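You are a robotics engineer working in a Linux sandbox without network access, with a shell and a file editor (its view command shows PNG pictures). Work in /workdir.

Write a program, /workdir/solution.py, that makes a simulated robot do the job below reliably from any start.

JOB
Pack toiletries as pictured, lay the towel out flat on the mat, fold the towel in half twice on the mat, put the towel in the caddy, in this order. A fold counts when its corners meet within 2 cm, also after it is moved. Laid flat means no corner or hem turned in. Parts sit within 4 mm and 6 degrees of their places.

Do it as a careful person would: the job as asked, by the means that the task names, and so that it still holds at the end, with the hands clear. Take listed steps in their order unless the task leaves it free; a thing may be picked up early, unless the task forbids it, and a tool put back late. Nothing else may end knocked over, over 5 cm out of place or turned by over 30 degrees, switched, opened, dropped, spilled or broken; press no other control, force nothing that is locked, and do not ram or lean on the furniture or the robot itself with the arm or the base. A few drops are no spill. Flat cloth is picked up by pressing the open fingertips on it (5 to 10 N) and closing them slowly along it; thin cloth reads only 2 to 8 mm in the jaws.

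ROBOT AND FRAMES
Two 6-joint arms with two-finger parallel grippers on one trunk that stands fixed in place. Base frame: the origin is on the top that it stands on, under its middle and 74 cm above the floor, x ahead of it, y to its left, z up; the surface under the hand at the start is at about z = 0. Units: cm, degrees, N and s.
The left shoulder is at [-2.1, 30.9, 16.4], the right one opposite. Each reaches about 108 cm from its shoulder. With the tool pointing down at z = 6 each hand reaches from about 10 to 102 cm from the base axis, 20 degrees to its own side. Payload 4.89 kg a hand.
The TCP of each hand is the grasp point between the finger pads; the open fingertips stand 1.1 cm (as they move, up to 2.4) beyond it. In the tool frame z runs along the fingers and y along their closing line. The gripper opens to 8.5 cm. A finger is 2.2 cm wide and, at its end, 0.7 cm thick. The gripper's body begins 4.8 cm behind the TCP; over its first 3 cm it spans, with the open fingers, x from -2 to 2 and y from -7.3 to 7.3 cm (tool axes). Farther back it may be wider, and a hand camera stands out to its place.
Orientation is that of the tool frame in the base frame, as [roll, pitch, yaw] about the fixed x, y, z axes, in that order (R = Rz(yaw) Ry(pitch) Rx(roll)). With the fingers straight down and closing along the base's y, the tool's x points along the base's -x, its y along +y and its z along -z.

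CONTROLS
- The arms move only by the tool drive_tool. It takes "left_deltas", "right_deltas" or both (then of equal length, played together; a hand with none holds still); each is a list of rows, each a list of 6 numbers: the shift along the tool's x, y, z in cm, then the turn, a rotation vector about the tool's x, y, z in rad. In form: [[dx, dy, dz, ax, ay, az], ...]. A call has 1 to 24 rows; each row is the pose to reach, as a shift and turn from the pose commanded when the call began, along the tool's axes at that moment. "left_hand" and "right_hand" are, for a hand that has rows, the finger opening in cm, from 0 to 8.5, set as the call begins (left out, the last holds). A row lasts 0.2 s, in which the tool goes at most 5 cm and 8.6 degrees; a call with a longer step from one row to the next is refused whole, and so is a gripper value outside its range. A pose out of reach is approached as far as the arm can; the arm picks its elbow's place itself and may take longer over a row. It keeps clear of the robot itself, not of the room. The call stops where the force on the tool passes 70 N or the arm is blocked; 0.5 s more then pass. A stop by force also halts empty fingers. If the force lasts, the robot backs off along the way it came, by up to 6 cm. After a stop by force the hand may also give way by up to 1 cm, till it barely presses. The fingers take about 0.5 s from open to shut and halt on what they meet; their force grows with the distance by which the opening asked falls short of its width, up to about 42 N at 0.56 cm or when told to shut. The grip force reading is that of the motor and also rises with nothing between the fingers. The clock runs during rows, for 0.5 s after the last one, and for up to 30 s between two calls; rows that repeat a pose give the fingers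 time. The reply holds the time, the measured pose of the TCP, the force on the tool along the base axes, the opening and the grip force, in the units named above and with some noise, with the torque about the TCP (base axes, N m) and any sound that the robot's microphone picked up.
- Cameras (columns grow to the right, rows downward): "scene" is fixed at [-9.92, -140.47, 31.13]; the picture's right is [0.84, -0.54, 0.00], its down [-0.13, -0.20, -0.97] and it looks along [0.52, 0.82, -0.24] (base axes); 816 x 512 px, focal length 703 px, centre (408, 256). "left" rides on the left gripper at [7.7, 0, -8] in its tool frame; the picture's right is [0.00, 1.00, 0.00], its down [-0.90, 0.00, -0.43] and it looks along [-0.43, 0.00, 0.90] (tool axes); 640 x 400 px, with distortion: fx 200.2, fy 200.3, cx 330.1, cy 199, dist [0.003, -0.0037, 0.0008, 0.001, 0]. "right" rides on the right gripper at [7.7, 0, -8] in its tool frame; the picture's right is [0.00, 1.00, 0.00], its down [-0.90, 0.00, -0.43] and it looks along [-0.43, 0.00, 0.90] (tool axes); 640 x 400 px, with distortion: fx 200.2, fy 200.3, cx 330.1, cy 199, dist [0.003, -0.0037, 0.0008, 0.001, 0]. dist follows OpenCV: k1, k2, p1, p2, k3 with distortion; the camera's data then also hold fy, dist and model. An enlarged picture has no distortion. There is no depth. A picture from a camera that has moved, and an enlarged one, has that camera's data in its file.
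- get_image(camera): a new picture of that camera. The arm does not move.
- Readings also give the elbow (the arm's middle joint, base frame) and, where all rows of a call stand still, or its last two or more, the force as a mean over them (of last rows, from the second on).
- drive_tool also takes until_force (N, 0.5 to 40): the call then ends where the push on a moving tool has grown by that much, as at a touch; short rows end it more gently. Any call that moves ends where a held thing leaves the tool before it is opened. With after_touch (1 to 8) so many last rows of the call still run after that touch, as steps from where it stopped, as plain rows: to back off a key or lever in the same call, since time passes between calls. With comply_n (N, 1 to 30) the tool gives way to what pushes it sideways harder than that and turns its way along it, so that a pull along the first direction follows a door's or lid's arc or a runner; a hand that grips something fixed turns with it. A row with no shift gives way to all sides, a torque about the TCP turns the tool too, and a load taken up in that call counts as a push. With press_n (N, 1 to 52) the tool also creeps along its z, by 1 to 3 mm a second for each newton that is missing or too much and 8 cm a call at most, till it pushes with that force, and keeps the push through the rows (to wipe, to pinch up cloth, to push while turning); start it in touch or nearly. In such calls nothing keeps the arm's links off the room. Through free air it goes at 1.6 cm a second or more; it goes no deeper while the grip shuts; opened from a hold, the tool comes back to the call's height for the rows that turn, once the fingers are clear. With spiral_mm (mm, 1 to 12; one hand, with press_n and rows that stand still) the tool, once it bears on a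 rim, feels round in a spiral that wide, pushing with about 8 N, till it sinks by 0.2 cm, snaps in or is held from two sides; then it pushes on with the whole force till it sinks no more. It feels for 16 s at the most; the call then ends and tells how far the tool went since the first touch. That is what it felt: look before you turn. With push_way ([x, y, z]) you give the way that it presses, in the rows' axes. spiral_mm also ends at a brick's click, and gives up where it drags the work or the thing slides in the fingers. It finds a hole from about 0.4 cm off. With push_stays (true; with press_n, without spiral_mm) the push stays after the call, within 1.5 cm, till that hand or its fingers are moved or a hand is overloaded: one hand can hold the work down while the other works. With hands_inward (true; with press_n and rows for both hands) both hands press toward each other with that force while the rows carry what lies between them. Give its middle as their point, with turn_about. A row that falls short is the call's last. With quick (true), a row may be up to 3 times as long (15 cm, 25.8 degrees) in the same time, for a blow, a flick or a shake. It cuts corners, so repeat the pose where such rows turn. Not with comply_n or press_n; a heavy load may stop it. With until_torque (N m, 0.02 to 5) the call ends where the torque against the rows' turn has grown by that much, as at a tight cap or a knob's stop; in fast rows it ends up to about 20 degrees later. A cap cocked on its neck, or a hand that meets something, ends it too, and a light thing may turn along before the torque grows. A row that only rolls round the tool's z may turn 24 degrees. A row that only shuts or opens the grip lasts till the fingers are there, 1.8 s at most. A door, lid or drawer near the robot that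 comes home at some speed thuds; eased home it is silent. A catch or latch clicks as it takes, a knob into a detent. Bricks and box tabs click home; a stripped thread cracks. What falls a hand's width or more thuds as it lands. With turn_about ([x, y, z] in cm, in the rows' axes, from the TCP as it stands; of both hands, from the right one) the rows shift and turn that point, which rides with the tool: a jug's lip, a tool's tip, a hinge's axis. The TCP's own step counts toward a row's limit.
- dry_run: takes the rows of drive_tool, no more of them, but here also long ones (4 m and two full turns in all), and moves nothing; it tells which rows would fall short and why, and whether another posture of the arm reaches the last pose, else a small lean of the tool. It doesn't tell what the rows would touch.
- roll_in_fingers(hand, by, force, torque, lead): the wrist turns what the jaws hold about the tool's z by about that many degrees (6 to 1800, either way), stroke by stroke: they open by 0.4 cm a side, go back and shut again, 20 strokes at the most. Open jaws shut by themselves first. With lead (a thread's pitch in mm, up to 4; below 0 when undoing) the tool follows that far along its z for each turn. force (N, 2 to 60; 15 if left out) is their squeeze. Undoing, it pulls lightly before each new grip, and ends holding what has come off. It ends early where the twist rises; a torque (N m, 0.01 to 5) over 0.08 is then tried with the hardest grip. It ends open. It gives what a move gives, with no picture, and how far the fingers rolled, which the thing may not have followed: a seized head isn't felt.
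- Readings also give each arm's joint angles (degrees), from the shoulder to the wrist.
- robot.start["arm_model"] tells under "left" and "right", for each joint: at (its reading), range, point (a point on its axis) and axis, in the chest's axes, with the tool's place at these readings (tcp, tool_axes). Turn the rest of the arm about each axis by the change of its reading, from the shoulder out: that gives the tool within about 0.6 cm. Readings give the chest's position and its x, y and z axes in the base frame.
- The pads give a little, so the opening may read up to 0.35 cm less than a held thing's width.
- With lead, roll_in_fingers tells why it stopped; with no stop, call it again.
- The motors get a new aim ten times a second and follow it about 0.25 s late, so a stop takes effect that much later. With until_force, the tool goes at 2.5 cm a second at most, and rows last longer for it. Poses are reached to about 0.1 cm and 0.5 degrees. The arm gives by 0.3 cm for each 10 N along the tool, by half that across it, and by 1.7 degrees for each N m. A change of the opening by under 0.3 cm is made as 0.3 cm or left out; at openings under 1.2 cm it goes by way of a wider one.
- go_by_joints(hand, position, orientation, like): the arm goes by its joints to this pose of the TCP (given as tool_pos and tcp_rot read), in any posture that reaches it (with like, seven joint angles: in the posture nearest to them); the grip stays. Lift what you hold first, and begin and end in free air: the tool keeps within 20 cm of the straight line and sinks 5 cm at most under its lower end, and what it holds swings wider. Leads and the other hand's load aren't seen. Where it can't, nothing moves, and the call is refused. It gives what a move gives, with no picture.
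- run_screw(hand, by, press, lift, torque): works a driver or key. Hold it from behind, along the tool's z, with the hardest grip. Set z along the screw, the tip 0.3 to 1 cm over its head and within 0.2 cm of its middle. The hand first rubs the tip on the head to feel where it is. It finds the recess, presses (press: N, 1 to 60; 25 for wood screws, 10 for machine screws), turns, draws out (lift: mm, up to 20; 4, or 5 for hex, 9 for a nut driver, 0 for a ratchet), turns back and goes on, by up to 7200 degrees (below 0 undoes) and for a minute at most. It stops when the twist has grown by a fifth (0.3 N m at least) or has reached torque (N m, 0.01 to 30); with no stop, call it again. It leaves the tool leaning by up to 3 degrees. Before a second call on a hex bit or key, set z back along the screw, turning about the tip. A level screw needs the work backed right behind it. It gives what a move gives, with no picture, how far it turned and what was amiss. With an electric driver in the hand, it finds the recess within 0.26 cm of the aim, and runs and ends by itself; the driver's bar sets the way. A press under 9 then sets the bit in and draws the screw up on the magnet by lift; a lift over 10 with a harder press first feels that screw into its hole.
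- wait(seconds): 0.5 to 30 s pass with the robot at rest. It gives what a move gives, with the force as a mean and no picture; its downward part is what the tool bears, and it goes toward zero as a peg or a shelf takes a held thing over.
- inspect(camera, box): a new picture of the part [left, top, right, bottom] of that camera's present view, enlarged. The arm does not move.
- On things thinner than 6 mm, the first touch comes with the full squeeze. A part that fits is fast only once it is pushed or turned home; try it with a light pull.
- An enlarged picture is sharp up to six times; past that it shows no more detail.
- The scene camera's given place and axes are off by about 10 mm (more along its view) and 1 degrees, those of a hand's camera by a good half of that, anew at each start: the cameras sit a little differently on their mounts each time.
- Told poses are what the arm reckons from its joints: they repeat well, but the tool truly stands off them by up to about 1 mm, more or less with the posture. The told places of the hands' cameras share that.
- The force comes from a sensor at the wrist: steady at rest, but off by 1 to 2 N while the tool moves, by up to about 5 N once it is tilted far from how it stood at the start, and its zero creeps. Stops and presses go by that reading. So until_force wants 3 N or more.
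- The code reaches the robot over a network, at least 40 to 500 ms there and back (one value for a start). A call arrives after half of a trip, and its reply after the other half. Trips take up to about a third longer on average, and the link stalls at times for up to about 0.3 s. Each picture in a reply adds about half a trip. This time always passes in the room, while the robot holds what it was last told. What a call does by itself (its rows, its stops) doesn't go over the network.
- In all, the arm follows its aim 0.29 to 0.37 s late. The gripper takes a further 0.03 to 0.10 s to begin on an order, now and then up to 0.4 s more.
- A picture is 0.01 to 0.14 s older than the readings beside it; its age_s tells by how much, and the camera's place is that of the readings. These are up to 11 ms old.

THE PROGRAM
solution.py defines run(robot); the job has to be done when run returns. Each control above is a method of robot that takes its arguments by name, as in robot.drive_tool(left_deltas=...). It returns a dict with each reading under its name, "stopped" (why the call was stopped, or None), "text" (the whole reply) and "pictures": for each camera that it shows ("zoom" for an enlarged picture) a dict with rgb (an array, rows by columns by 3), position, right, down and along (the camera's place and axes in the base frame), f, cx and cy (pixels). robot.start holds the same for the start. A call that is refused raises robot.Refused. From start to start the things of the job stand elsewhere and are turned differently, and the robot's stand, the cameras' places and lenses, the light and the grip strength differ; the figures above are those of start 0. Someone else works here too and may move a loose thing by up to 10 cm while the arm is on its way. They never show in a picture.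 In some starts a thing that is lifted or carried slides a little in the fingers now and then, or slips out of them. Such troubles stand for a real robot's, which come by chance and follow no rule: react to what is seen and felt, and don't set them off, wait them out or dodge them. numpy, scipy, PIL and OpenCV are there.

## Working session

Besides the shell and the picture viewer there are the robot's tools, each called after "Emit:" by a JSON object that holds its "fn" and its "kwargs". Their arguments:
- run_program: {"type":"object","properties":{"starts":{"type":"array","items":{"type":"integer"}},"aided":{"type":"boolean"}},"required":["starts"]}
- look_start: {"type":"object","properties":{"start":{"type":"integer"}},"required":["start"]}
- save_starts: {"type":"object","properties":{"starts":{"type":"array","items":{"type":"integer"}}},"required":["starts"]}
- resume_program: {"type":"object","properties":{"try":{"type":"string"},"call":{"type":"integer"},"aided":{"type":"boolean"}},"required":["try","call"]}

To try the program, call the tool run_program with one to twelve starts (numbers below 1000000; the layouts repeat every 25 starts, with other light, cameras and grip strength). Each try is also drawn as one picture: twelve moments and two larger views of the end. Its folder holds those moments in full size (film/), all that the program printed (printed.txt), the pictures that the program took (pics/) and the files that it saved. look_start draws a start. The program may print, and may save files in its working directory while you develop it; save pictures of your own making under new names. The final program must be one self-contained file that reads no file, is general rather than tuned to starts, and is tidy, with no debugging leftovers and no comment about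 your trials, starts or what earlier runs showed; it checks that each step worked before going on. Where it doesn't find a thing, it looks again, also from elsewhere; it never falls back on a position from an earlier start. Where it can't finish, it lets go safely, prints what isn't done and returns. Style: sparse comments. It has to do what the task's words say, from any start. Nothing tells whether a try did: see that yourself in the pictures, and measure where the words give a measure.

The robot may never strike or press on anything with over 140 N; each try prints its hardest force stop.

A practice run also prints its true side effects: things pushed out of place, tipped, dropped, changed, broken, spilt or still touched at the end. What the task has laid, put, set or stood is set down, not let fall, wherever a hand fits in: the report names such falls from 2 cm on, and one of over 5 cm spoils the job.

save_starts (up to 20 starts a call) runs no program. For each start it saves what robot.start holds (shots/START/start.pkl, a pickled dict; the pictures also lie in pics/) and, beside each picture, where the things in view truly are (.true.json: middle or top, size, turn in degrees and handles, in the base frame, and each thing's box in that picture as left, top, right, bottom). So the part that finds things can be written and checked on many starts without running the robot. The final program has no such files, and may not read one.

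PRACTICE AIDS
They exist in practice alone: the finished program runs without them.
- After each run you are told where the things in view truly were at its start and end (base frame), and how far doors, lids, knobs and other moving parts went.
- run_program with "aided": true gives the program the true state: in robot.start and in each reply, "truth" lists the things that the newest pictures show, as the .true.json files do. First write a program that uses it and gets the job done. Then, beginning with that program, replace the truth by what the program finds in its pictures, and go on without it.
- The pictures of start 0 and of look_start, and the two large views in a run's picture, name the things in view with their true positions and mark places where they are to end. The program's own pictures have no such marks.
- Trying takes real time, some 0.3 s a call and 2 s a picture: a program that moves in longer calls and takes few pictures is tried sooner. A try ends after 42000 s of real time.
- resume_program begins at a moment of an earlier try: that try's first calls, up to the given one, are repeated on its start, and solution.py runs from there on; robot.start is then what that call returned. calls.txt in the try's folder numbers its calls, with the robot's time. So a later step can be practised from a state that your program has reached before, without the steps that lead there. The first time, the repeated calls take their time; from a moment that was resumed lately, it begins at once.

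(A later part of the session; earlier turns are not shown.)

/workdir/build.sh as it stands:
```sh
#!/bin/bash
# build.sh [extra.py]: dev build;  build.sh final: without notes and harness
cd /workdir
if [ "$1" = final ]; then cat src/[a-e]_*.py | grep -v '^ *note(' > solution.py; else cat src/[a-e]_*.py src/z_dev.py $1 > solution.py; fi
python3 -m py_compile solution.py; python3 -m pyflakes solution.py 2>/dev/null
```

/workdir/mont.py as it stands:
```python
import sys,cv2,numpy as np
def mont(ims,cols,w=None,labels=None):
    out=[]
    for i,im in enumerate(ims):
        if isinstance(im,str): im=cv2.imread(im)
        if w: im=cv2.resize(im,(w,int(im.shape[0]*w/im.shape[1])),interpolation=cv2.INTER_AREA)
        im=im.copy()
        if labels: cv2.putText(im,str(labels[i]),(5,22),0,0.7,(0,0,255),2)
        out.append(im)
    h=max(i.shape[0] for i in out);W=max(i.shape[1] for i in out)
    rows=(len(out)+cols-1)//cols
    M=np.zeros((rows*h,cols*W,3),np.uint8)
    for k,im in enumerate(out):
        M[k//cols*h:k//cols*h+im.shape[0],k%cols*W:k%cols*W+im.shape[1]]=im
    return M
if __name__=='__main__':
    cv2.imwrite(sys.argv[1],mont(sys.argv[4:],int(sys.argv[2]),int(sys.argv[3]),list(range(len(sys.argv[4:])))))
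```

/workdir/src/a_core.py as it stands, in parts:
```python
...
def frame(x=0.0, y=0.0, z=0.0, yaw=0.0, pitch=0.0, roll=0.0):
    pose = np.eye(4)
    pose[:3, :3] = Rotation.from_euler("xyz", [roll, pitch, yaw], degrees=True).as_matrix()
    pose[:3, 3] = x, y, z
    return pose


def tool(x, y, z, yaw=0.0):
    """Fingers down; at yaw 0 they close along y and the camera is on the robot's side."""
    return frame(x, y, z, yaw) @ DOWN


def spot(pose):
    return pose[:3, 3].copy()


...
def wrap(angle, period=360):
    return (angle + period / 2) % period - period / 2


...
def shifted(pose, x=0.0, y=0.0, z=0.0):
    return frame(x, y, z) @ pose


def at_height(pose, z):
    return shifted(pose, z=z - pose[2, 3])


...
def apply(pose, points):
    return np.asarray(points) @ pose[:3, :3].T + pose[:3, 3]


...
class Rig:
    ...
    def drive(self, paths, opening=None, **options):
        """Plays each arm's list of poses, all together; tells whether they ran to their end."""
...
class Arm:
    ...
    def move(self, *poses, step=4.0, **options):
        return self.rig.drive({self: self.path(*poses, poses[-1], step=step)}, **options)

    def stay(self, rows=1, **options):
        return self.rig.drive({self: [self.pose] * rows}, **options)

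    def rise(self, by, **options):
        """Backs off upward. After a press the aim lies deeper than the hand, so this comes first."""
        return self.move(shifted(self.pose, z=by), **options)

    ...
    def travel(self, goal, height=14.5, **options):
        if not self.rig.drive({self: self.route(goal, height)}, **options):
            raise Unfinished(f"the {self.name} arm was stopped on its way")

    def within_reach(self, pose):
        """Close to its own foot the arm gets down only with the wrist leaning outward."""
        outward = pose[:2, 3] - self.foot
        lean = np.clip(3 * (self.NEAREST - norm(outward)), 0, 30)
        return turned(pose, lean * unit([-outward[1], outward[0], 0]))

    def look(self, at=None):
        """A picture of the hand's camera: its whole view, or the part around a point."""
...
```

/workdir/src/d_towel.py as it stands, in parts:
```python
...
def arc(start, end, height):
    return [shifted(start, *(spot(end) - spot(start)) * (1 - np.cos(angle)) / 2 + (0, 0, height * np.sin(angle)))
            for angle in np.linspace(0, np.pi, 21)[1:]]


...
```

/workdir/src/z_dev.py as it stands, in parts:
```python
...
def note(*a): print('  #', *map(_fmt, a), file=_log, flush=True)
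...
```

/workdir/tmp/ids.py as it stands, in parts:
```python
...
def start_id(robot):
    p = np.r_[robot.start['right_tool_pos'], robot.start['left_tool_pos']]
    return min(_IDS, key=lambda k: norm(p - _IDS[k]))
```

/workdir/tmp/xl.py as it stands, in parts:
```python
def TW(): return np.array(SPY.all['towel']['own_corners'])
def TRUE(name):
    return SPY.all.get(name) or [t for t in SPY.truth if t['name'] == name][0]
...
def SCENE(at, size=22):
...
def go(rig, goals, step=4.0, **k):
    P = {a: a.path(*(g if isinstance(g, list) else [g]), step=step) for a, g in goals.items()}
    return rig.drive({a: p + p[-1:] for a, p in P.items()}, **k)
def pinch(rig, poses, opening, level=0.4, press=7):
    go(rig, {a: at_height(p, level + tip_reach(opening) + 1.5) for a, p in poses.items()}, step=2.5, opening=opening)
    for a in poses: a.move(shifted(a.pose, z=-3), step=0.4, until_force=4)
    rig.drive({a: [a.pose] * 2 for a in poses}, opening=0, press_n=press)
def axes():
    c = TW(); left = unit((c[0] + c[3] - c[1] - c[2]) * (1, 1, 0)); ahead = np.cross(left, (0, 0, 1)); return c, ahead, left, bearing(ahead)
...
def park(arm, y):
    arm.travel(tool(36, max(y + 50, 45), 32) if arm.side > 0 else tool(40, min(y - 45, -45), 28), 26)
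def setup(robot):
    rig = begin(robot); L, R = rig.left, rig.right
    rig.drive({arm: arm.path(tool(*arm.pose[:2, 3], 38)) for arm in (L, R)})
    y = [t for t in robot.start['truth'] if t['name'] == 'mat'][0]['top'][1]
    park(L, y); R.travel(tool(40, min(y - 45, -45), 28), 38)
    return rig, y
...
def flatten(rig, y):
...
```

```bash
cd /workdir && cat src/d_towel.py; cat see.py lg.sh tmp/off.py; ls runs | tail -40
```

```text
# ---------------------------------------------------------------- the towel

def towel_area(view):
    """The patch of teal stripes and of the white between them, which is warmer than the mat."""
    teal = view.mask(TEAL)
    away = cv2.distanceTransform(1 - teal, cv2.DIST_L2, 3)
    whiteness = cv2.GaussianBlur(view.log @ np.float32([2, 1, -2]), (0, 0), 0.8)
    plain = view.neutral & (view.hand == 0) & (away > 3)
    expect((plain & (away < 12)).sum() > 100)
    bright, dark = np.percentile(whiteness[plain & (away < 12)], 85), np.percentile(whiteness[plain & (away < 70)], 35)
    white = view.neutral & (whiteness > min(bright - 0.4, 0.45 * bright + 0.55 * dark))
    blend = (away < 5) & (abs(wrap(view.hue - TEAL.hue)) < 14) & (view.saturation > 0.28)
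    mask = cv2.morphologyEx(teal | (white | blend) & (view.hand == 0), cv2.MORPH_CLOSE, np.ones((7, 7)))
    count, labels = cv2.connectedComponents(cv2.morphologyEx(mask, cv2.MORPH_OPEN, np.ones((3, 3))))
    shares = np.bincount(labels[teal > 0], minlength=count + 1)[1:]
    return (labels == 1 + np.argmax(shares)).astype(np.uint8)


class Rim:
    """The towel's outline in one picture, with a frame in its middle whose x points away from the robot."""

    def __init__(self, view, level):
        self.view, self.level = view, level
        contours, _ = cv2.findContours(towel_area(view), cv2.RETR_EXTERNAL, cv2.CHAIN_APPROX_NONE)
        expect(contours and len(contours[0]) > 100)
        self.points = view.ground(contours[0][:, 0], level) * (1, 1, 0)
        flat = self.points[:, :2].astype(np.float32)
        (x, y), _, yaw = cv2.minAreaRect(flat)
        self.pose = frame(x, y, 0, wrap(yaw, 90))
        self.size = np.ptp(apply(inv(self.pose), self.points), axis=0)[:2]
        self.area = cv2.contourArea(flat)

    def corner(self, ahead, left):
        return self.points[np.argmax(self.points @ self.pose[:3, :2] @ (ahead, left))]


def trailed(pose, anchor, shift):
    """Where the flat towel ends when one of its points is drawn along the table."""
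    step = shift / 8
    for _ in range(8):
        lever = anchor - spot(pose)
        turn = np.degrees(np.cross(lever, step)[2] / (13.8 ** 2 + lever @ lever))
        pose, anchor = frame(*anchor + step, turn) @ frame(*-anchor) @ pose, anchor + step
    return pose


def arc(start, end, height):
    return [shifted(start, *(spot(end) - spot(start)) * (1 - np.cos(angle)) / 2 + (0, 0, height * np.sin(angle)))
            for angle in np.linspace(0, np.pi, 21)[1:]]


class Folder:
    """Lays the towel on the mat, folds it twice and puts it in the caddy."""

    FLAT, ONCE, TWICE = (27.5, 44.0), (13.5, 44.0), (13.5, 21.5)

    def __init__(self, rig, packer):
        self.rig, self.packer = rig, packer
        self.mat = self.near = self.far = None

    def park(self, arm):
        y = self.mat[1, 3]
        arm.travel(tool(36, max(y + 50, 45), 32) if arm.side > 0 else tool(40, min(y - 45, -45), 28), 26)

    def find_mat(self):
        """Finds the mat with the right hand's camera and calibrates the left hand's camera on it."""
        left, right = self.rig.left, self.rig.right
        for y in (min(self.packer.caddy[1, 3] + 55, 5), -30, 0, -55):
            right.travel(tool(40, y, 32), 22, opening=8.5)
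            for rough, sighting in right.look().candidates(MAT):
                pose = fit([sighting], nearest_turn(rough @ frame(yaw=90), 0), ON_LEVEL)
                if sighting.agreement(pose) > 0.3 and sighting.misfit(pose) < 3.8:
                    self.mat = pose
            if self.mat is not None:
                break
        else:
            raise Unfinished("the mat was not found")
        y = self.mat[1, 3]
        note("mat", self.mat)
        self.park(right)
        views = []
        for pose in (tool(42, y + 20, 16, -90), tool(41, y - 12, 24), tool(42, y - 12, 22, 70)):
            left.travel(pose, 26)
            views.append(left.look())
        found, gap = calibrate(left, views, {MAT: self.mat})
        note("left calibrated", gap, found[MAT], spot(left.mount), turn_between(np.eye(4), left.mount))
        self.near, self.far = (left, right) if y > 2 else (right, left)

    def overview(self, level):
        self.park(self.far)
        self.near.travel(tool(40, self.mat[1, 3] + 4, 30), 22, opening=8.5)
        rim = Rim(self.near.look(), level)
        note("rim", rim.pose, rim.size, rim.area, np.array([rim.corner(*c)[:2] for c in ((-1, 1), (-1, -1), (1, -1), (1, 1))]))
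        return rim

    def pinch(self, arm, pose, opening, level=0.4):
        """Presses the open fingertips on the cloth and closes them along it; returns the thickness held."""
        touch = at_height(pose, level + tip_reach(opening))
        arm.move(shifted(touch, z=1.3), step=2, opening=opening)
        arm.move(shifted(touch, z=-1.5), step=0.4, until_force=4)
        arm.stay(2, opening=0, press_n=7)
        return arm.opening

    def lay_flat(self):
        goal = self.mat @ frame(1)
        for _ in range(5):
            rim = self.overview(0.45)
            if apart(rim.pose, goal) < 2 and abs(heading(rim.pose) - heading(goal)) < 4:
                return rim
            self.draw(rim, goal)
        raise Unfinished("the towel could not be laid flat on the mat")

    def draw(self, rim, goal):
        """Draws the towel toward the goal by the point of its hem from which it trails best."""
        corners = [rim.corner(*corner) for corner in ((-1, 1), (-1, -1), (1, -1), (1, 1))]
        plans = []
        for a, b in zip(corners, np.roll(corners, -1, 0)):
            inward = np.cross((0, 0, 1), unit(b - a))
            for share in np.linspace(0.1, 0.9, 9):
                hem = rim.points[np.argmin(norm(rim.points - (a + share * (b - a)), axis=1))]
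                anchor, shift = hem + 3.2 * inward, spot(goal) - spot(rim.pose)
                for _ in range(4):
                    end = trailed(rim.pose, anchor, shift)
                    shift = shift + spot(goal) - spot(end)
                askew = abs(wrap(bearing(shift) - bearing(anchor - spot(rim.pose))))
                cost = abs(heading(end) - heading(goal)) + 2 * apart(end, goal) + (askew / 30) ** 2
                cost += max(0, Arm.NEAREST - min(norm((point[:2] - self.near.foot)) for point in (hem, anchor + shift)))
                plans.append((cost, hem + 0.7 * inward, anchor + shift, bearing(inward) - 90, end))
        cost, start, end, yaw, expected = min(plans, key=lambda plan: plan[0])
        note("draw", cost, start, end, expected)
        arm = self.near
        pose = nearest_turn(tool(*start[:2], 8, yaw), 20 * arm.side)
        arm.travel(pose, 8, opening=5)
        if self.pinch(arm, pose, 5) > 0.1:
            arm.rise(0.9)
            arm.move(shifted(arm.pose, *end - start), step=1.5)
        arm.stay(opening=4)
        arm.rise(8)

    def first_fold(self, rim):
        """Both hands bring the far corners onto the near ones, guided by where the crease forms."""
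        rig, arms = self.rig, (self.rig.left, self.rig.right)
        ahead, left = rim.pose[:3, 0], rim.pose[:3, 1]
        inset, opening, short, low = VAR.get("f1", (0.7, 5, 6.5, 4.2))
        for arm in (self.near, self.far):
            point = rim.corner(1, arm.side) - inset * ahead - 2.5 * arm.side * left
            arm.travel(tool(*point[:2], 7, heading(rim.pose) - 90 * arm.side), 24, opening=opening)
        for arm in arms:
            self.pinch(arm, arm.pose, opening)
        for arm in arms:
            arm.rise(0.6)
        ends = {arm: rim.corner(-1, arm.side) + (short + opening / 2) * ahead - (2.5 * arm.side + 0.9) * left for arm in arms}
        expect(rig.drive({arm: arc(arm.pose, frame(*ends[arm][:2], low), 7) for arm in arms}))
        for _ in range(3):
            pulls = {}
            for arm in arms:
                view = arm.look()
                corner, crease = Rim(view, 0.4).corner(-1, arm.side), Rim(view, 1.0).corner(1, arm.side)
                excess = (crease - corner) @ ahead - self.ONCE[0]
                askew = (corner - spot(arm.pose)) @ left - 2.5 * arm.side - 0.9
                pulls[arm] = askew * left - np.clip(2 * excess, 0, 5) * ahead
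                note("crease", arm.name, corner, crease, excess, askew)
            if max(map(norm, pulls.values())) < 0.4:
                break
            rig.drive({arm: arm.path(shifted(arm.pose, *pulls[arm]), step=0.6) for arm in arms})
        rig.drive({arm: [arm.pose] for arm in arms}, opening=5)
        rig.drive({arm: arm.path(arm.within_reach(shifted(arm.pose, *-VAR.get("sweep1", 6) * ahead)), step=1) for arm in arms})
        rig.drive({arm: arm.path(shifted(arm.pose, z=5), shifted(arm.pose, x=10, z=9), step=2.5) for arm in arms})
        for arm in arms:
            arm.look()

    def second_fold(self, rim):
        """One hand brings the left end onto the right one."""
        arm = self.near
        ahead, left = rim.pose[:3, 0], rim.pose[:3, 1]
        inset, opening, short, low, dx = VAR.get("f2", (4.0, 5, 9, 5.4, 5.5))
        point = rim.corner(-1, 1) + dx * ahead - inset * left
        arm.travel(tool(*point[:2], 8, heading(rim.pose)), 8, opening=opening)
        self.pinch(arm, arm.pose, opening, 0.8)
        arm.rise(0.6)
        end = rim.corner(-1, -1) + dx * ahead + (short + opening / 2) * left
        expect(self.rig.drive({arm: arc(arm.pose, frame(*end[:2], low), 9)}))
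        for _ in range(3):
            view = arm.look()
            corner, crease = Rim(view, 0.6).corner(-1, -1), Rim(view, 1.3).corner(-1, 1)
            excess = (crease - corner) @ left - self.TWICE[1] - 0.9
            askew = (corner - spot(arm.pose)) @ ahead + dx
            pull = askew * ahead - np.clip(2 * excess, 0, 6) * left
            note("crease", corner, crease, excess, askew)
            if norm(pull) < 0.4:
                break
            arm.move(shifted(arm.pose, *pull), step=0.6)
        arm.stay(opening=6)
        arm.move(shifted(arm.pose, *-8 * left), step=1)
        arm.rise(8)

    def stow(self, rim):
        arm = self.rig.right
        self.park(self.rig.left)
        ahead, left = rim.pose[:3, 0], rim.pose[:3, 1]
        way, inset, opening = VAR.get("stow", ("across", 9, 7))
        caddy = self.packer.caddy
        if way == "across":
            point = spot(rim.pose) + (inset - rim.size[1] / 2) * left
            arm.travel(tool(*point[:2], 9, heading(rim.pose) - 90), 22, opening=opening)
            self.pinch(arm, arm.pose, opening, 1.4)
            arm.rise(0.6)
            arm.rise(14, step=1.5)
            arm.look()
            at = lambda x, z: caddy @ tool(-4.7 + 11 - inset + x, 0, z, 0)
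            arm.travel(at(-3, 20), 20)
            SCENE(arm)
            arm.move(at(-3, 15), at(1, 7), step=1)
            SCENE(arm)
            arm.move(at(0, 4.8), step=1)
        else:
            point = spot(rim.pose) + (inset - rim.size[1] / 2) * left - ahead
            arm.travel(tool(*point[:2], 9, heading(rim.pose)), 22, opening=opening)
            self.pinch(arm, arm.pose, opening, 1.4)
            arm.rise(0.6)
            start = arm.pose
            arm.move(shifted(start, *left + (0, 0, 4)), shifted(start, *12 * left + (0, 0, 21)), step=2.5)
            at = lambda x, z, lean=0: caddy @ frame(x - 2, -1, z, 0, lean) @ tool(0, 0, 0, 90)
            arm.travel(at(-7, 25, 40), 25)
            SCENE(arm)
            arm.move(at(-9, 19, 40), at(-6, 14, 40), at(3, 7.5, 10), at(0, 4.8), step=1.5)
        SCENE(arm)
        arm.stay(3, press_n=6)
        arm.stay(3, opening=8.5, press_n=6)
        arm.rise(10)
        arm.travel(caddy @ tool(0, -6, 16, -90))
        arm.look()


# see.py RUN_GLOB PATTERN [cols] [width]: montage of saved views -> tmp/m.jpg
import sys,glob,pickle,re,cv2
from mont import mont
fs=[f for f in sorted(glob.glob(f'runs/{sys.argv[1]}/w*.pkl')) if re.search(sys.argv[2],f.split('/')[-1])]
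cv2.imwrite('tmp/m.jpg',mont([pickle.load(open(f,'rb'))['pic']['rgb'][...,::-1] for f in fs],int(sys.argv[3]) if len(sys.argv)>3 else 4,int(sys.argv[4]) if len(sys.argv)>4 else 480,[f.split('start')[1][:-4] for f in fs])); print(len(fs))
#!/bin/bash
# lg.sh RUN FROM TO : compact log between call numbers
awk -v a=$2 -v b=$3 '/^[0-9]+ /{n=$1} /^w[0-9]+/{n=substr($1,2,3)+0} n>=a&&n<=b' runs/$1/log.txt | sed -E "s/'(right|left)_hand'/h/; s/'until_force'/uf/; s/'press_n'/pn/; s/stopped in row//; s/ +/ /g; s/, /,/g; s/-?180\.0,-?0\.[01],//; s/-?179\.[89],-?0\.[01],//" | cut -c1-${4:-200}
import pickle,glob,time,sys,os
sys.path.insert(0,'/workdir')
for f in sorted(glob.glob('/workdir/src/[a-e]_*.py')): exec(compile(open(f).read(),f,'exec'))
from mont import mont
np.set_printoptions(precision=2,suppress=True,linewidth=200)
NAMES={CADDY:'caddy',DISH:'soap dish',SOAP:'pink soap',LID:'soap dish lid',BOTTLE:'travel shampoo',CAP:'shampoo cap'}
class Fake: start={}
def load(path,arm):
    d=pickle.load(open(path,'rb')); arm.rig.readings=d['st']
    if 'mount' in d: arm.mount=d['mount']
    v=View(arm,d['pic']); v.T={t['name']:t for t in (d['truth'] or []) if 'centre' in t}; v.d=d; return v
def tpose(T,th):
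    t=T[NAMES[th]]; return frame(*t['centre'][:2],t['foot_top_z'][0],t['yaw']+(90 if th is CADDY else 0))
def err(a,b): return np.r_[spot(a)-spot(b),wrap(heading(a)-heading(b),180)]
def draw(v,*masks):
    im=v.rgb[...,::-1].astype(np.uint8).copy()
    for m,c in zip(masks,[(0,0,255),(255,255,255),(0,255,255),(255,0,255)]*5):
        cv2.drawContours(im,cv2.findContours(m.astype(np.uint8),cv2.RETR_LIST,cv2.CHAIN_APPROX_NONE)[0],-1,c,1)
    return im
021_start23
021_start3
021_start6
021_start7
021_start8
021_start9
022_start0
022_start12
022_start14
022_start16
022_start19
022_start2
022_start22
022_start23
022_start3
022_start6
022_start8
022_start9
023_start8
024_start8
025_start12
025_start8
025_start9
026_start0
026_start12
026_start19
026_start2
026_start3
026_start6
026_start8
026_start9
027_start0
027_start12
027_start16
027_start2
027_start22
027_start3
027_start6
027_start8
028_start3
```

View /workdir/start0/pics/000_scene.png

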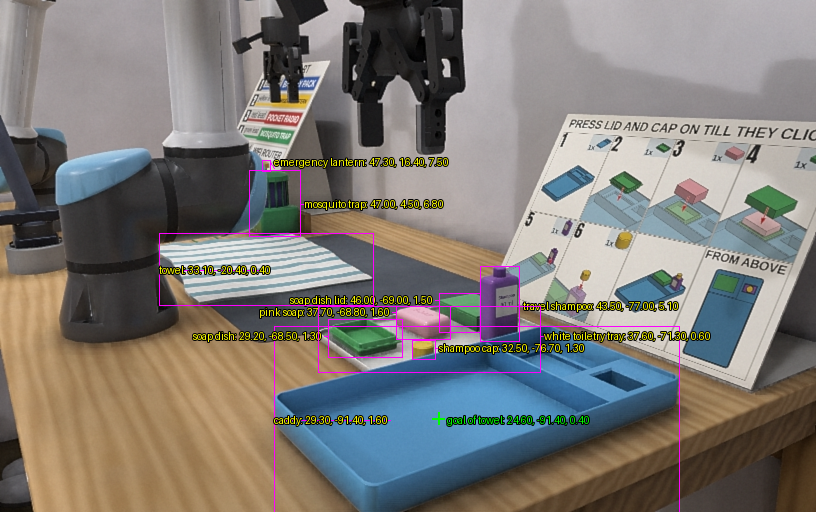

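```bash
cd /workdir && python3 st.py 027; ls runs/027_start3 runs/028_start3; python3 see.py '028_start3' 'tap' 2 800
```

```text
== runs/027_start0
# start 0 hang hang
   10 flat yaw 0.3 mid [ 39.4 -32.8] 0.7 1.0
      15 pinch l  o=0.7
      15 pinch r  o=0.63
   21 once c3-c0 [ 0.8  0.8 -0.5] c2-c1 [-1.3  1.3 -0.4] 2.7 0.52
      28 pinch r  o=0.96
   30 hang c0 [-4.2  3.9  2.6] c2 [-1.8  1.9  0.7] c3 [-1.4  3.2  0.3] max 5.7 26.2 0.08
   35 twice c0 [-5.4  5.4 -0.2] c2 [-2.3  0.9  0.2] c3 [-1.7  2.2 -0.2] max 7.6 3.5 0.29
== runs/027_start2
# start 2 held hang
   10 flat yaw -0.3 mid [39.6 -2.5] 0.7 1.0
      15 pinch l  o=0.41
      15 pinch r  o=0.36
# material 3.37 4.07
# WIDTH [-4.8   8.07] [-5.88  7.18] dragged [[-0.1, 0.0], [0.0, 0.0]]
   23 once c3-c0 [ 0.2 -0.9  1.1] c2-c1 [-1.   0.1  0.7] 2.1 0.5
      30 pinch r  o=1.0
   32 hang c0 [-0.2  1.1 -0.6] c2 [ 0.6 -3.   0.4] c3 [1.1 3.6 1. ] max 6.6 26.5 0.09
   37 twice c0 [-0.5  1.6 -2.1] c2 [-0.8 -0.7  0.8] c3 [ 0.4  3.6 -2.1] max 4.5 3.9 0.28
== runs/027_start3
# start 3 hang held
   10 flat yaw -0.2 mid [39.5 18. ] 1.0 1.0
      15 pinch l  o=0.55
      15 pinch r  o=0.85
   21 once c3-c0 [-1.6 -0.3 -0.6] c2-c1 [ 0.  -0.4 -0.6] 2.5 0.53
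      28 pinch l  o=0.75
# material 5.49
# WIDTH [-4.64 11.51] dragged [[0.0, 0.0], [0.0, 0.0]]
   35 twice c0 [ 0.4 -2.8  0. ] c2 [ 0.  -0.4 -0.6] c3 [-1.3 -0.3  1.1] max 3.0 4.1 0.29
== runs/027_start6
# start 6 held held
   10 flat yaw 0.1 mid [ 39.5 -32.9] 0.7 1.0
      15 pinch l  o=0.31
      15 pinch r  o=0.41
# material 2.88 3.37
# WIDTH [-4.06  9.42] [-5.61  8.43] dragged [[0.0, 0.0], [0.0, 0.0]]
   23 once c3-c0 [ 3.4 -0.6  1.2] c2-c1 [-0.6  0.9  1. ] 2.1 0.54
      30 pinch r  o=0.89
# material 6.37
# WIDTH [-5.62 13.12] dragged [[0.0, 0.0], [0.0, 0.0]]
   37 twice c0 [-2.3  1.9  0.2] c2 [-0.6  0.9  0.8] c3 [ 1.8 -1.   0.2] max 5.0 5.1 0.29
== runs/027_start8
# start 8 hang hang 4.5
   10 flat yaw 0.1 mid [39.5 -2.2] 0.9 1.0
      15 pinch l  o=0.68
      15 pinch r  o=0.59
   21 once c3-c0 [ 0.4  0.8 -0.9] c2-c1 [-1.3  1.  -0.4] 2.9 0.52
      28 pinch r  o=1.08
   30 hang c0 [-4.   2.3  2. ] c2 [-1.   0.6 -0.4] c3 [-2.   1.9 -0.2] max 4.6 26.3 0.07
   35 twice c0 [-4.8  7.  -0.8] c2 [-0.9  0.1 -0.5] c3 [-1.4  0.8 -0.8] max 8.5 4.0 0.28
== runs/027_start12
# start 12 hang held lean
   10 flat yaw 0.1 mid [39.3 17.7] 0.7 1.0
      15 pinch l  o=0.7
      15 pinch r  o=0.61
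   21 once c3-c0 [ 0.7  0.4 -0.5] c2-c1 [ 0.5  0.3 -0.6] 2.9 0.51
      28 pinch l  o=0.9
# material 5.63
# WIDTH [-3.33 14.68] dragged [[0.0, 0.0], [0.0, 0.0]]
   35 twice c0 [0.2 9.6 3. ] c2 [ 0.5  0.3 -0.6] c3 [ 1.2 10.7  1.7] max 10.8 6.0 0.27
== runs/027_start16
# start 16 held held lean
   10 flat yaw -0.3 mid [39.5 17.3] 0.7 1.0
      15 pinch l  o=0.2
      15 pinch r  o=0.37
# material 3.06 2.88
# WIDTH [-4.6  10.64] [-4.7   8.33] dragged [[0.0, 0.0], [0.0, 0.0]]
   23 once c3-c0 [ 3.5 -0.7  0.5] c2-c1 [-0.5  0.7  0.9] 2.1 0.54
      30 pinch l  o=1.05
# material 6.12
# WIDTH [-4.43 15.33] dragged [[0.1, 0.1], [0.0, 0.1]]
   37 twice c0 [-1.5 11.5  2.8] c2 [-0.5  0.7  0.9] c3 [ 2.6 11.   3. ] max 11.6 6.3 0.28
== runs/027_start22
# start 22 held hang 4.5
   10 flat yaw -0.3 mid [39.6  7.3] 0.9 1.0
      15 pinch l  o=0.28
      15 pinch r  o=0.4
# material 3.15 3.39
# WIDTH [-5.46  8.63] [-5.36  8.83] dragged [[0.0, 0.0], [-0.1, 0.0]]
   23 once c3-c0 [ 1.9 -0.9  0.6] c2-c1 [0.1 0.  1.3] 2.3 0.54
      30 pinch l  o=1.04
   32 hang c0 [-0.1  1.2 -0.9] c2 [-0.3 -2.9  0.6] c3 [2.4 1.1 0.8] max 4.8 26.7 0.07
   37 twice c0 [-0.2  0.2 -0.6] c2 [-0.7 -0.1  0.9] c3 [ 1.8  3.9 -0.6] max 4.7 3.7 0.27
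runs/027_start3:
calls.txt
film
film.png
log.txt
pics
printed.txt
solution.py
w022_dev_run_l.pkl
w023_dev_run_r.pkl
w031_width_l.pkl
w033_held_fold2_l.pkl
w037_dev_run_l.pkl

runs/028_start3:
calls.txt
film
film.png
log.txt
pics
printed.txt
solution.py
w003_tap_l.pkl
w007_tap_l.pkl
w011_tap_l.pkl
w015_tap_l.pkl
4
```

View /workdir/tmp/m.jpg

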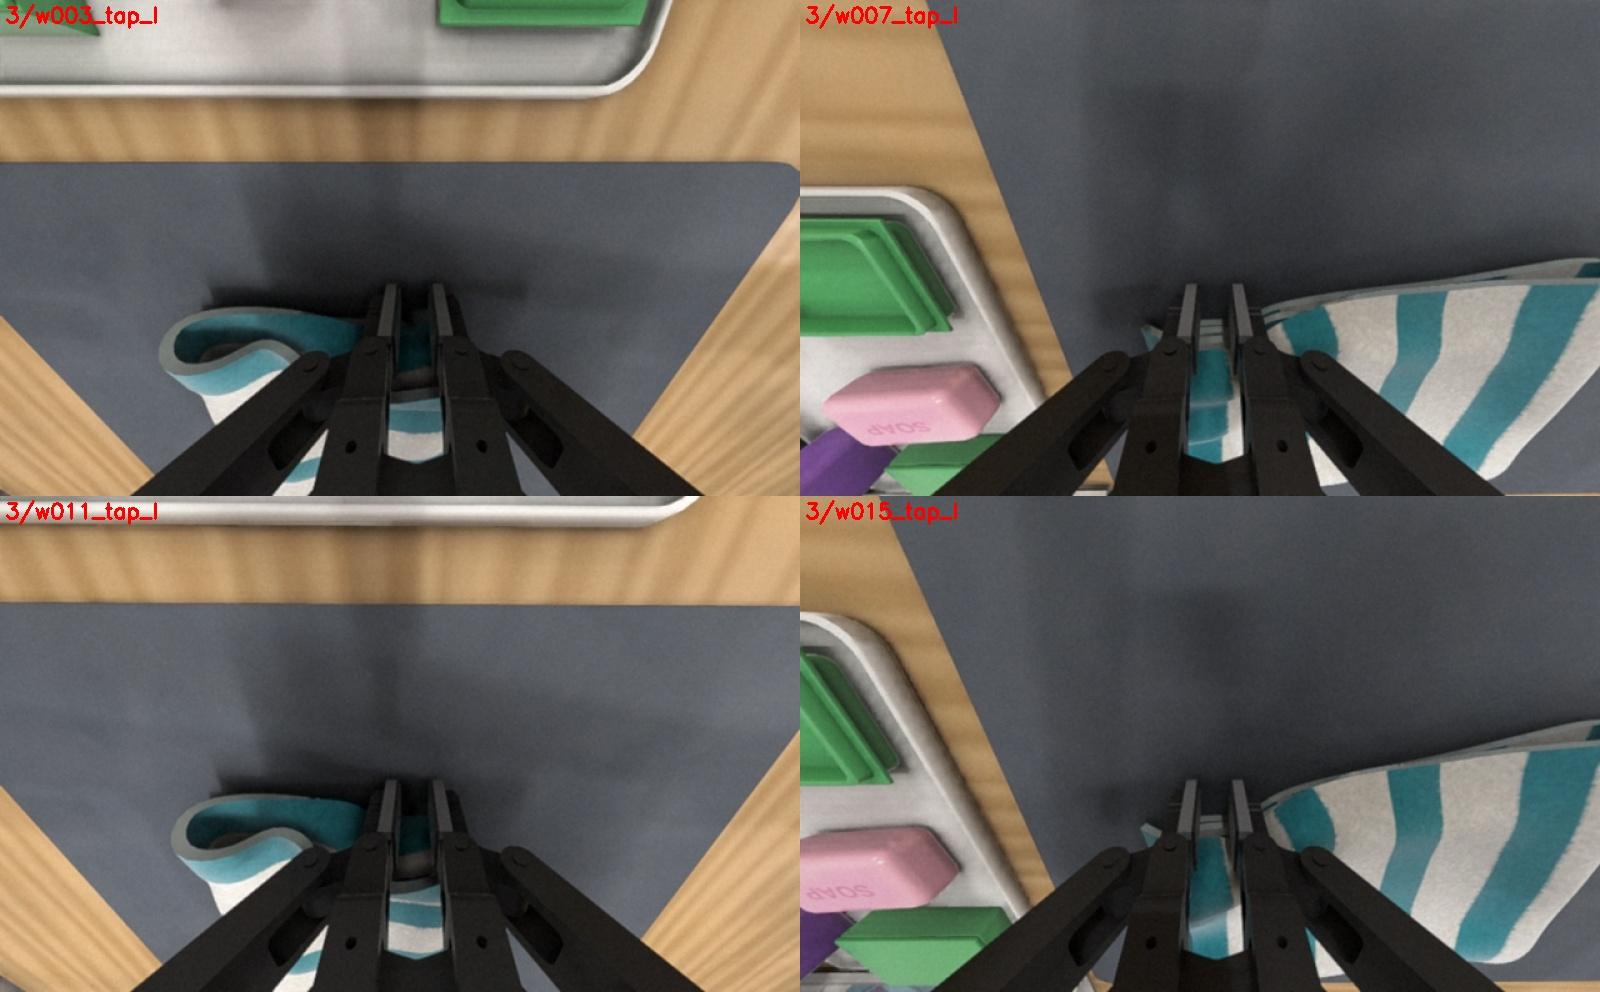

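```bash
cd /workdir && for s in 0 3 8 12; do echo == $s; ./lg.sh 027_start$s 10 21 150 | grep -E "towel|pinch . .*pn|^1[67] " | cut -c1-120; done
```

```text
== 0
15 pinch l t=45.6 p=[39.01,-13.9,3.03] r=[179.5,0.0,77.3] F=[2.1,-2.3,7.0] o=0.7 g=18.0 {pn: 7,h: 0.0,'left_hand': 0.0} 
15 pinch r t=45.6 p=[39.16,-51.84,2.98] r=[-102.6] F=[-1.4,1.1,6.4] o=0.63 g=9.9 {pn: 7,h: 0.0,'left_hand': 0.0} 
 = towel [[29.2,-11.0,0.5],[29.0,-54.9,0.4],[50.3,-54.3,0.4],[49.2,-11.0,0.4]] 2.7 0.81
16 go l t=47.0 p=[38.93,-13.83,3.27] r=[179.8,-0.2,77.2] F=[0.0,-1.4,0.2] o=0.67 g=17.7 
16 go r t=47.0 p=[39.14,-51.81,3.26] r=[-179.8,0.2,-102.6] F=[-0.1,1.8,-0.3] o=0.59 g=8.6 
 = towel [[29.1,-11.0,0.5],[29.0,-54.8,0.4],[50.8,-53.9,0.4],[49.0,-10.8,0.4]] 2.9 0.81
17 go l t=50.4 p=[39.31,-13.76,17.56] r=[-179.9,0.4,90.0] F=[0.4,-1.4,0.3] o=0.67 g=17.4 
17 go r t=50.4 p=[39.46,-51.86,17.55] r=[-179.9,0.2,-90.1] F=[0.2,1.8,-1.1] o=0.44 g=41.5 
 = towel [[39.1,-11.1,4.9],[38.7,-55.1,5.1],[39.2,-53.8,2.6],[40.1,-10.1,4.6]] 17.1 0.11
 = towel [[34.1,-11.0,1.0],[34.2,-54.9,1.0],[33.0,-53.7,0.6],[34.9,-10.1,0.5]] 3.5 0.47
 = towel [[34.2,-10.9,1.0],[33.9,-54.8,1.0],[32.6,-53.5,0.6],[35.0,-10.1,0.5]] 2.7 0.52
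== 3
 = towel [[26.3,40.4,0.5],[25.7,-3.7,0.4],[53.1,-4.1,0.4],[52.8,39.3,0.4]] 1.0 1.0
15 pinch l t=39.7 p=[39.23,36.88,2.89] r=[179.8,0.2,76.7] F=[0.3,-2.7,6.8] o=0.55 g=19.7 {pn: 7,h: 0.0,'left_hand': 0.0}
15 pinch r t=39.7 p=[39.2,-0.78,2.91] r=[-179.7,0.0,-103.2] F=[-0.6,1.9,6.8] o=0.85 g=13.4 {pn: 7,h: 0.0,'left_hand': 0.
 = towel [[29.8,39.8,0.5],[28.9,-3.7,0.4],[49.9,-4.2,0.4],[50.7,39.4,0.4]] 2.7 0.83
16 go l t=41.4 p=[39.18,36.85,3.25] r=[179.8,0.2,76.8] F=[0.2,-2.1,0.6] o=0.47 g=33.0 
16 go r t=41.4 p=[39.17,-0.83,3.19] r=[-103.2] F=[0.1,2.6,1.4] o=0.72 g=10.6 
 = towel [[29.7,39.8,0.5],[28.9,-3.7,0.4],[49.1,-4.6,0.4],[51.1,38.9,0.4]] 2.8 0.81
17 go l t=44.3 p=[39.6,36.77,17.53] r=[-179.9,-0.3,89.6] F=[-0.3,-1.5,-0.4] o=0.47 g=32.9 
17 go r t=44.3 p=[39.33,-0.98,17.41] r=[-179.9,-0.3,-90.6] F=[-0.9,0.9,0.0] o=0.68 g=8.8 
 = towel [[38.3,39.4,5.2],[38.2,-4.3,4.6],[41.5,-4.5,4.0],[39.0,38.9,3.1]] 16.9 0.11
 = towel [[34.8,39.4,1.5],[34.4,-4.2,1.1],[34.6,-4.7,0.6],[33.2,39.1,0.9]] 3.4 0.49
 = towel [[34.7,39.3,1.5],[34.2,-4.3,1.2],[34.2,-4.7,0.6],[33.1,39.0,0.9]] 2.5 0.53
== 8
15 pinch l t=43.2 p=[39.37,16.68,3.01] r=[179.7,0.3,76.9] F=[0.2,-1.3,5.9] o=0.68 g=30.6 {pn: 7,h: 0.0,'left_hand': 0.0}
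15 pinch r t=43.2 p=[39.24,-21.0,2.89] r=[-179.8,0.3,-102.9] F=[0.3,1.5,8.1] o=0.59 g=8.5 {pn: 7,h: 0.0,'left_hand': 0.0
 = towel [[29.5,20.0,0.5],[29.3,-23.9,0.4],[50.5,-24.1,0.4],[49.7,19.4,0.6]] 2.7 0.83
16 go l t=44.5 p=[39.28,16.72,3.31] r=[-180.0,0.3,76.9] F=[-0.1,-1.0,0.6] o=0.64 g=30.4 
16 go r t=44.5 p=[39.21,-21.08,3.25] r=[-179.9,0.2,-102.9] F=[-0.3,1.4,0.2] o=0.59 g=7.9 
 = towel [[29.4,20.0,0.5],[29.2,-23.9,0.4],[51.2,-23.6,0.4],[49.5,19.7,0.6]] 3.0 0.82
17 go l t=47.5 p=[39.42,16.75,17.53] r=[89.6] F=[-0.3,-1.2,-0.3] o=0.59 g=28.0 
17 go r t=47.5 p=[39.49,-21.05,17.49] r=[179.9,-0.2,-90.2] F=[-0.4,1.4,-0.6] o=0.55 g=7.6 
 = towel [[39.3,19.8,4.9],[38.1,-23.9,4.8],[38.6,-22.8,2.0],[40.7,20.5,4.6]] 16.7 0.11
 = towel [[34.5,19.9,1.3],[34.3,-24.0,1.0],[33.0,-23.1,0.6],[34.9,20.7,0.4]] 3.4 0.48
 = towel [[34.3,19.9,1.3],[34.2,-24.0,1.0],[32.9,-23.0,0.6],[34.7,20.7,0.4]] 2.9 0.52
== 12
15 pinch l t=44.2 p=[39.14,36.57,2.98] r=[77.1] F=[0.7,-2.5,7.0] o=0.7 g=16.1 {pn: 7,h: 0.0,'left_hand': 0.0} 
15 pinch r t=44.2 p=[39.04,-1.16,2.94] r=[-179.6,0.1,-102.7] F=[0.1,3.1,7.2] o=0.61 g=30.4 {pn: 7,h: 0.0,'left_hand': 0.
 = towel [[29.3,39.2,0.5],[29.0,-4.2,0.4],[48.9,-4.6,0.4],[49.3,38.9,0.4]] 2.2 0.78
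16 go l t=45.5 p=[38.93,36.54,3.29] r=[-179.9,0.2,77.1] F=[0.2,-2.1,-0.1] o=0.7 g=16.7 
16 go r t=45.5 p=[38.98,-1.21,3.3] r=[-179.7,0.1,-102.7] F=[0.4,2.8,0.8] o=0.58 g=29.9 
 = towel [[29.1,39.1,0.5],[29.0,-4.3,0.4],[48.8,-4.7,0.4],[49.3,38.9,0.4]] 2.5 0.77
17 go l t=48.6 p=[39.31,36.65,17.51] r=[89.9] F=[-0.2,-1.3,-0.5] o=0.7 g=16.5 
17 go r t=48.6 p=[39.43,-1.25,17.49] r=[-90.2] F=[-1.0,2.0,-1.2] o=0.51 g=28.5 
 = towel [[39.2,39.1,4.9],[39.1,-4.5,4.6],[40.8,-4.2,3.9],[40.4,39.5,4.4]] 16.7 0.12
 = towel [[34.0,39.1,1.1],[34.2,-4.8,1.1],[34.7,-4.5,0.5],[34.7,39.5,0.5]] 3.3 0.46
 = towel [[34.1,39.1,1.0],[33.8,-4.7,1.1],[34.3,-4.4,0.5],[34.8,39.5,0.5]] 2.9 0.51
```

```bash
cd /workdir && cat > tmp/x5.py <<'EOF'
def fold1(rig, kind, inset, opening, side, end, z=5.5):
    c, ahead, left, yaw = axes(); L, R = rig.left, rig.right
    far = {L: 3, R: 2}; near = {L: 0, R: 1}
    P = {a: tool(*(c[far[a]] - inset * ahead - side * a.side * left)[:2], 6, yaw - 90 * a.side * (kind == 'A')) for a in far}
    go(rig, P, opening=opening); pinch(rig, P, opening)
    go(rig, {a: shifted(a.pose, z=0.6) for a in P})
    for a in P: a.look()
    c = TW(); m = {a: 27.5 - (spot(a.pose) - c[near[a]]) @ ahead for a in P}; note('material', m[L], m[R], 'corner', c[3] - spot(L.pose), c[2] - spot(R.pose))
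    E = {a: c[near[a]] + (m[a] + end) * ahead - (side * a.side + 0.8) * left for a in P}
    rig.drive({a: [a.within_reach(p) for p in arc(a.pose, frame(*E[a][:2], z), 6)] for a in P})
    for a in P: a.look()
    SCENE(spot(R.pose), 16)
    note('WIDTH dragged', (TW() - c)[:2, :2].round(1).tolist())
    rig.drive({a: [a.pose] for a in P}, opening=4 if kind == 'A' else 5)
    if kind == 'A': go(rig, {a: [at_height(shifted(a.pose, *-x * ahead), 4.5) for x in (2, 6)] for a in P}, step=1)
    else: go(rig, {a: [at_height(shifted(a.pose, *-x * ahead), h) for x, h in ((1, 7), (3, 9))] for a in P}, step=1)
    go(rig, {a: shifted(a.pose, z=6) for a in P})
    go(rig, {a: shifted(P[a], -16, 0, 6) for a in P})
    for a in P: a.look()
    note('STAGE once')
def fold2(arm, kind, inset, opening, dx, extra, z=7.5):
    c, ahead, left, yaw = axes(); rig = arm.rig
    end = min(c[0] @ left, c[3] @ left) * left + c[0] @ ahead * ahead
    P = tool(*(end + dx * ahead - inset * left)[:2], 8, yaw + (0 if kind == 'A' else 90))
    arm.travel(arm.within_reach(P), 12, opening=opening); pinch(rig, {arm: arm.within_reach(P)}, opening, 1.0); arm.rise(0.6); arm.look()
    c = TW(); o = c[1]; m = 44 - (spot(arm.pose) - o) @ left; note('material', m, 'corner', c[0] - spot(arm.pose), c[3] - spot(arm.pose))
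    E = o + dx * ahead + (m + extra) * left
    rig.drive({arm: arc(arm.pose, frame(*E[:2], z), 9)})
    note('WIDTH dragged', (TW() - c)[1:3, :2].round(1).tolist()); arm.look()
    arm.stay(opening=5); arm.look()
    if kind == 'A': arm.move(*[at_height(shifted(arm.pose, *-x * left), 5.6) for x in (3, 10)], step=1)
    else: arm.move(*[at_height(shifted(arm.pose, *-x * left), h) for x, h in ((1, 9), (3, 11))], step=1)
    arm.rise(8); arm.travel(tool(*(o + 8 * ahead + 6 * left)[:2], 12, yaw), 12); arm.look(); note('STAGE twice')
def stow(rig, y, inset=4.8, opening=7):
    arm = rig.right; park(rig.left, y); c = TW(); left = np.array([0, 1., 0]); ahead = np.array([1., 0, 0])
    t = TRUE('caddy'); caddy = frame(*t['centre'][:2], 0, wrap(t['yaw'] + 90, 180))
    P = arm.within_reach(tool(c[1][0] + 5.8, c[:, 1].max() + inset, 9))
    arm.travel(P, 22, opening=opening); pinch(rig, {arm: P}, opening, 2); arm.rise(0.6)
    start = arm.pose
    arm.move(shifted(start, *left + (0, 0, 4)), shifted(start, *12 * left + (0, 0, 21)), shifted(start, *12 * left + (0, 0, 26)), step=2.5); note('STAGE hang')
    at = lambda x, z, lean=0: caddy @ frame(x - 2, -1, z, 0, lean) @ tool(0, 0, 0, 90)
    arm.travel(at(-7, 25, 40), 31); SCENE(spot(caddy) + (-3, 0, 8), 24)
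    arm.move(at(-9, 19, 40), at(-6, 14, 40), step=1.5); SCENE(spot(caddy) + (-3, 0, 8), 24)
    arm.move(at(3, 7.5, 10), at(0, 4.8), step=1.5); SCENE(spot(caddy) + (-3, 0, 8), 24)
    arm.stay(3, press_n=6); arm.stay(3, opening=8.5, press_n=6); arm.rise(10)
    arm.move(at(0, 16)); arm.look(); note('STAGE stowed'); note('material in caddy', apply(inv(caddy), TW()))
def dev_run(robot):
    s = start_id(robot)
    f1 = {0: 0, 3: 0, 8: 0, 19: 0, 6: 1, 12: 1, 2: 1, 22: 1, 14: 2, 16: 2, 24: 2, 4: 2}[s]
    f2 = {0: 0, 3: 1, 8: 1, 19: 0, 6: 0, 12: 1, 2: 1, 22: 0, 14: 1, 16: 0, 24: 0, 4: 1}[s]
    F1 = [('A', 2.75, 4.8, 2.5, 1.7), ('B', 1.2, 4.8, 2.9, 5.0), ('A', 2.75, 4.8, 1.2, 1.7)][f1]
    F2 = [('A', 3.0, 5, 5.5, 2.6), ('B', 1.2, 5, 5.5, 7)][f2]
    note('start', s, F1, F2)
    rig, y = setup(robot); flatten(rig, y)
    fold1(rig, *F1)
    near, far = (rig.left, rig.right) if y > 2 else (rig.right, rig.left)
    park(far, y); fold2(near, *F2)
    c = TW()
    if np.ptp(c[:, :2], axis=0).max() < 5: stow(rig, y)
EOF
./build.sh "tmp/ids.py tmp/xl.py tmp/x5.py"
```

```text
(no output)
```

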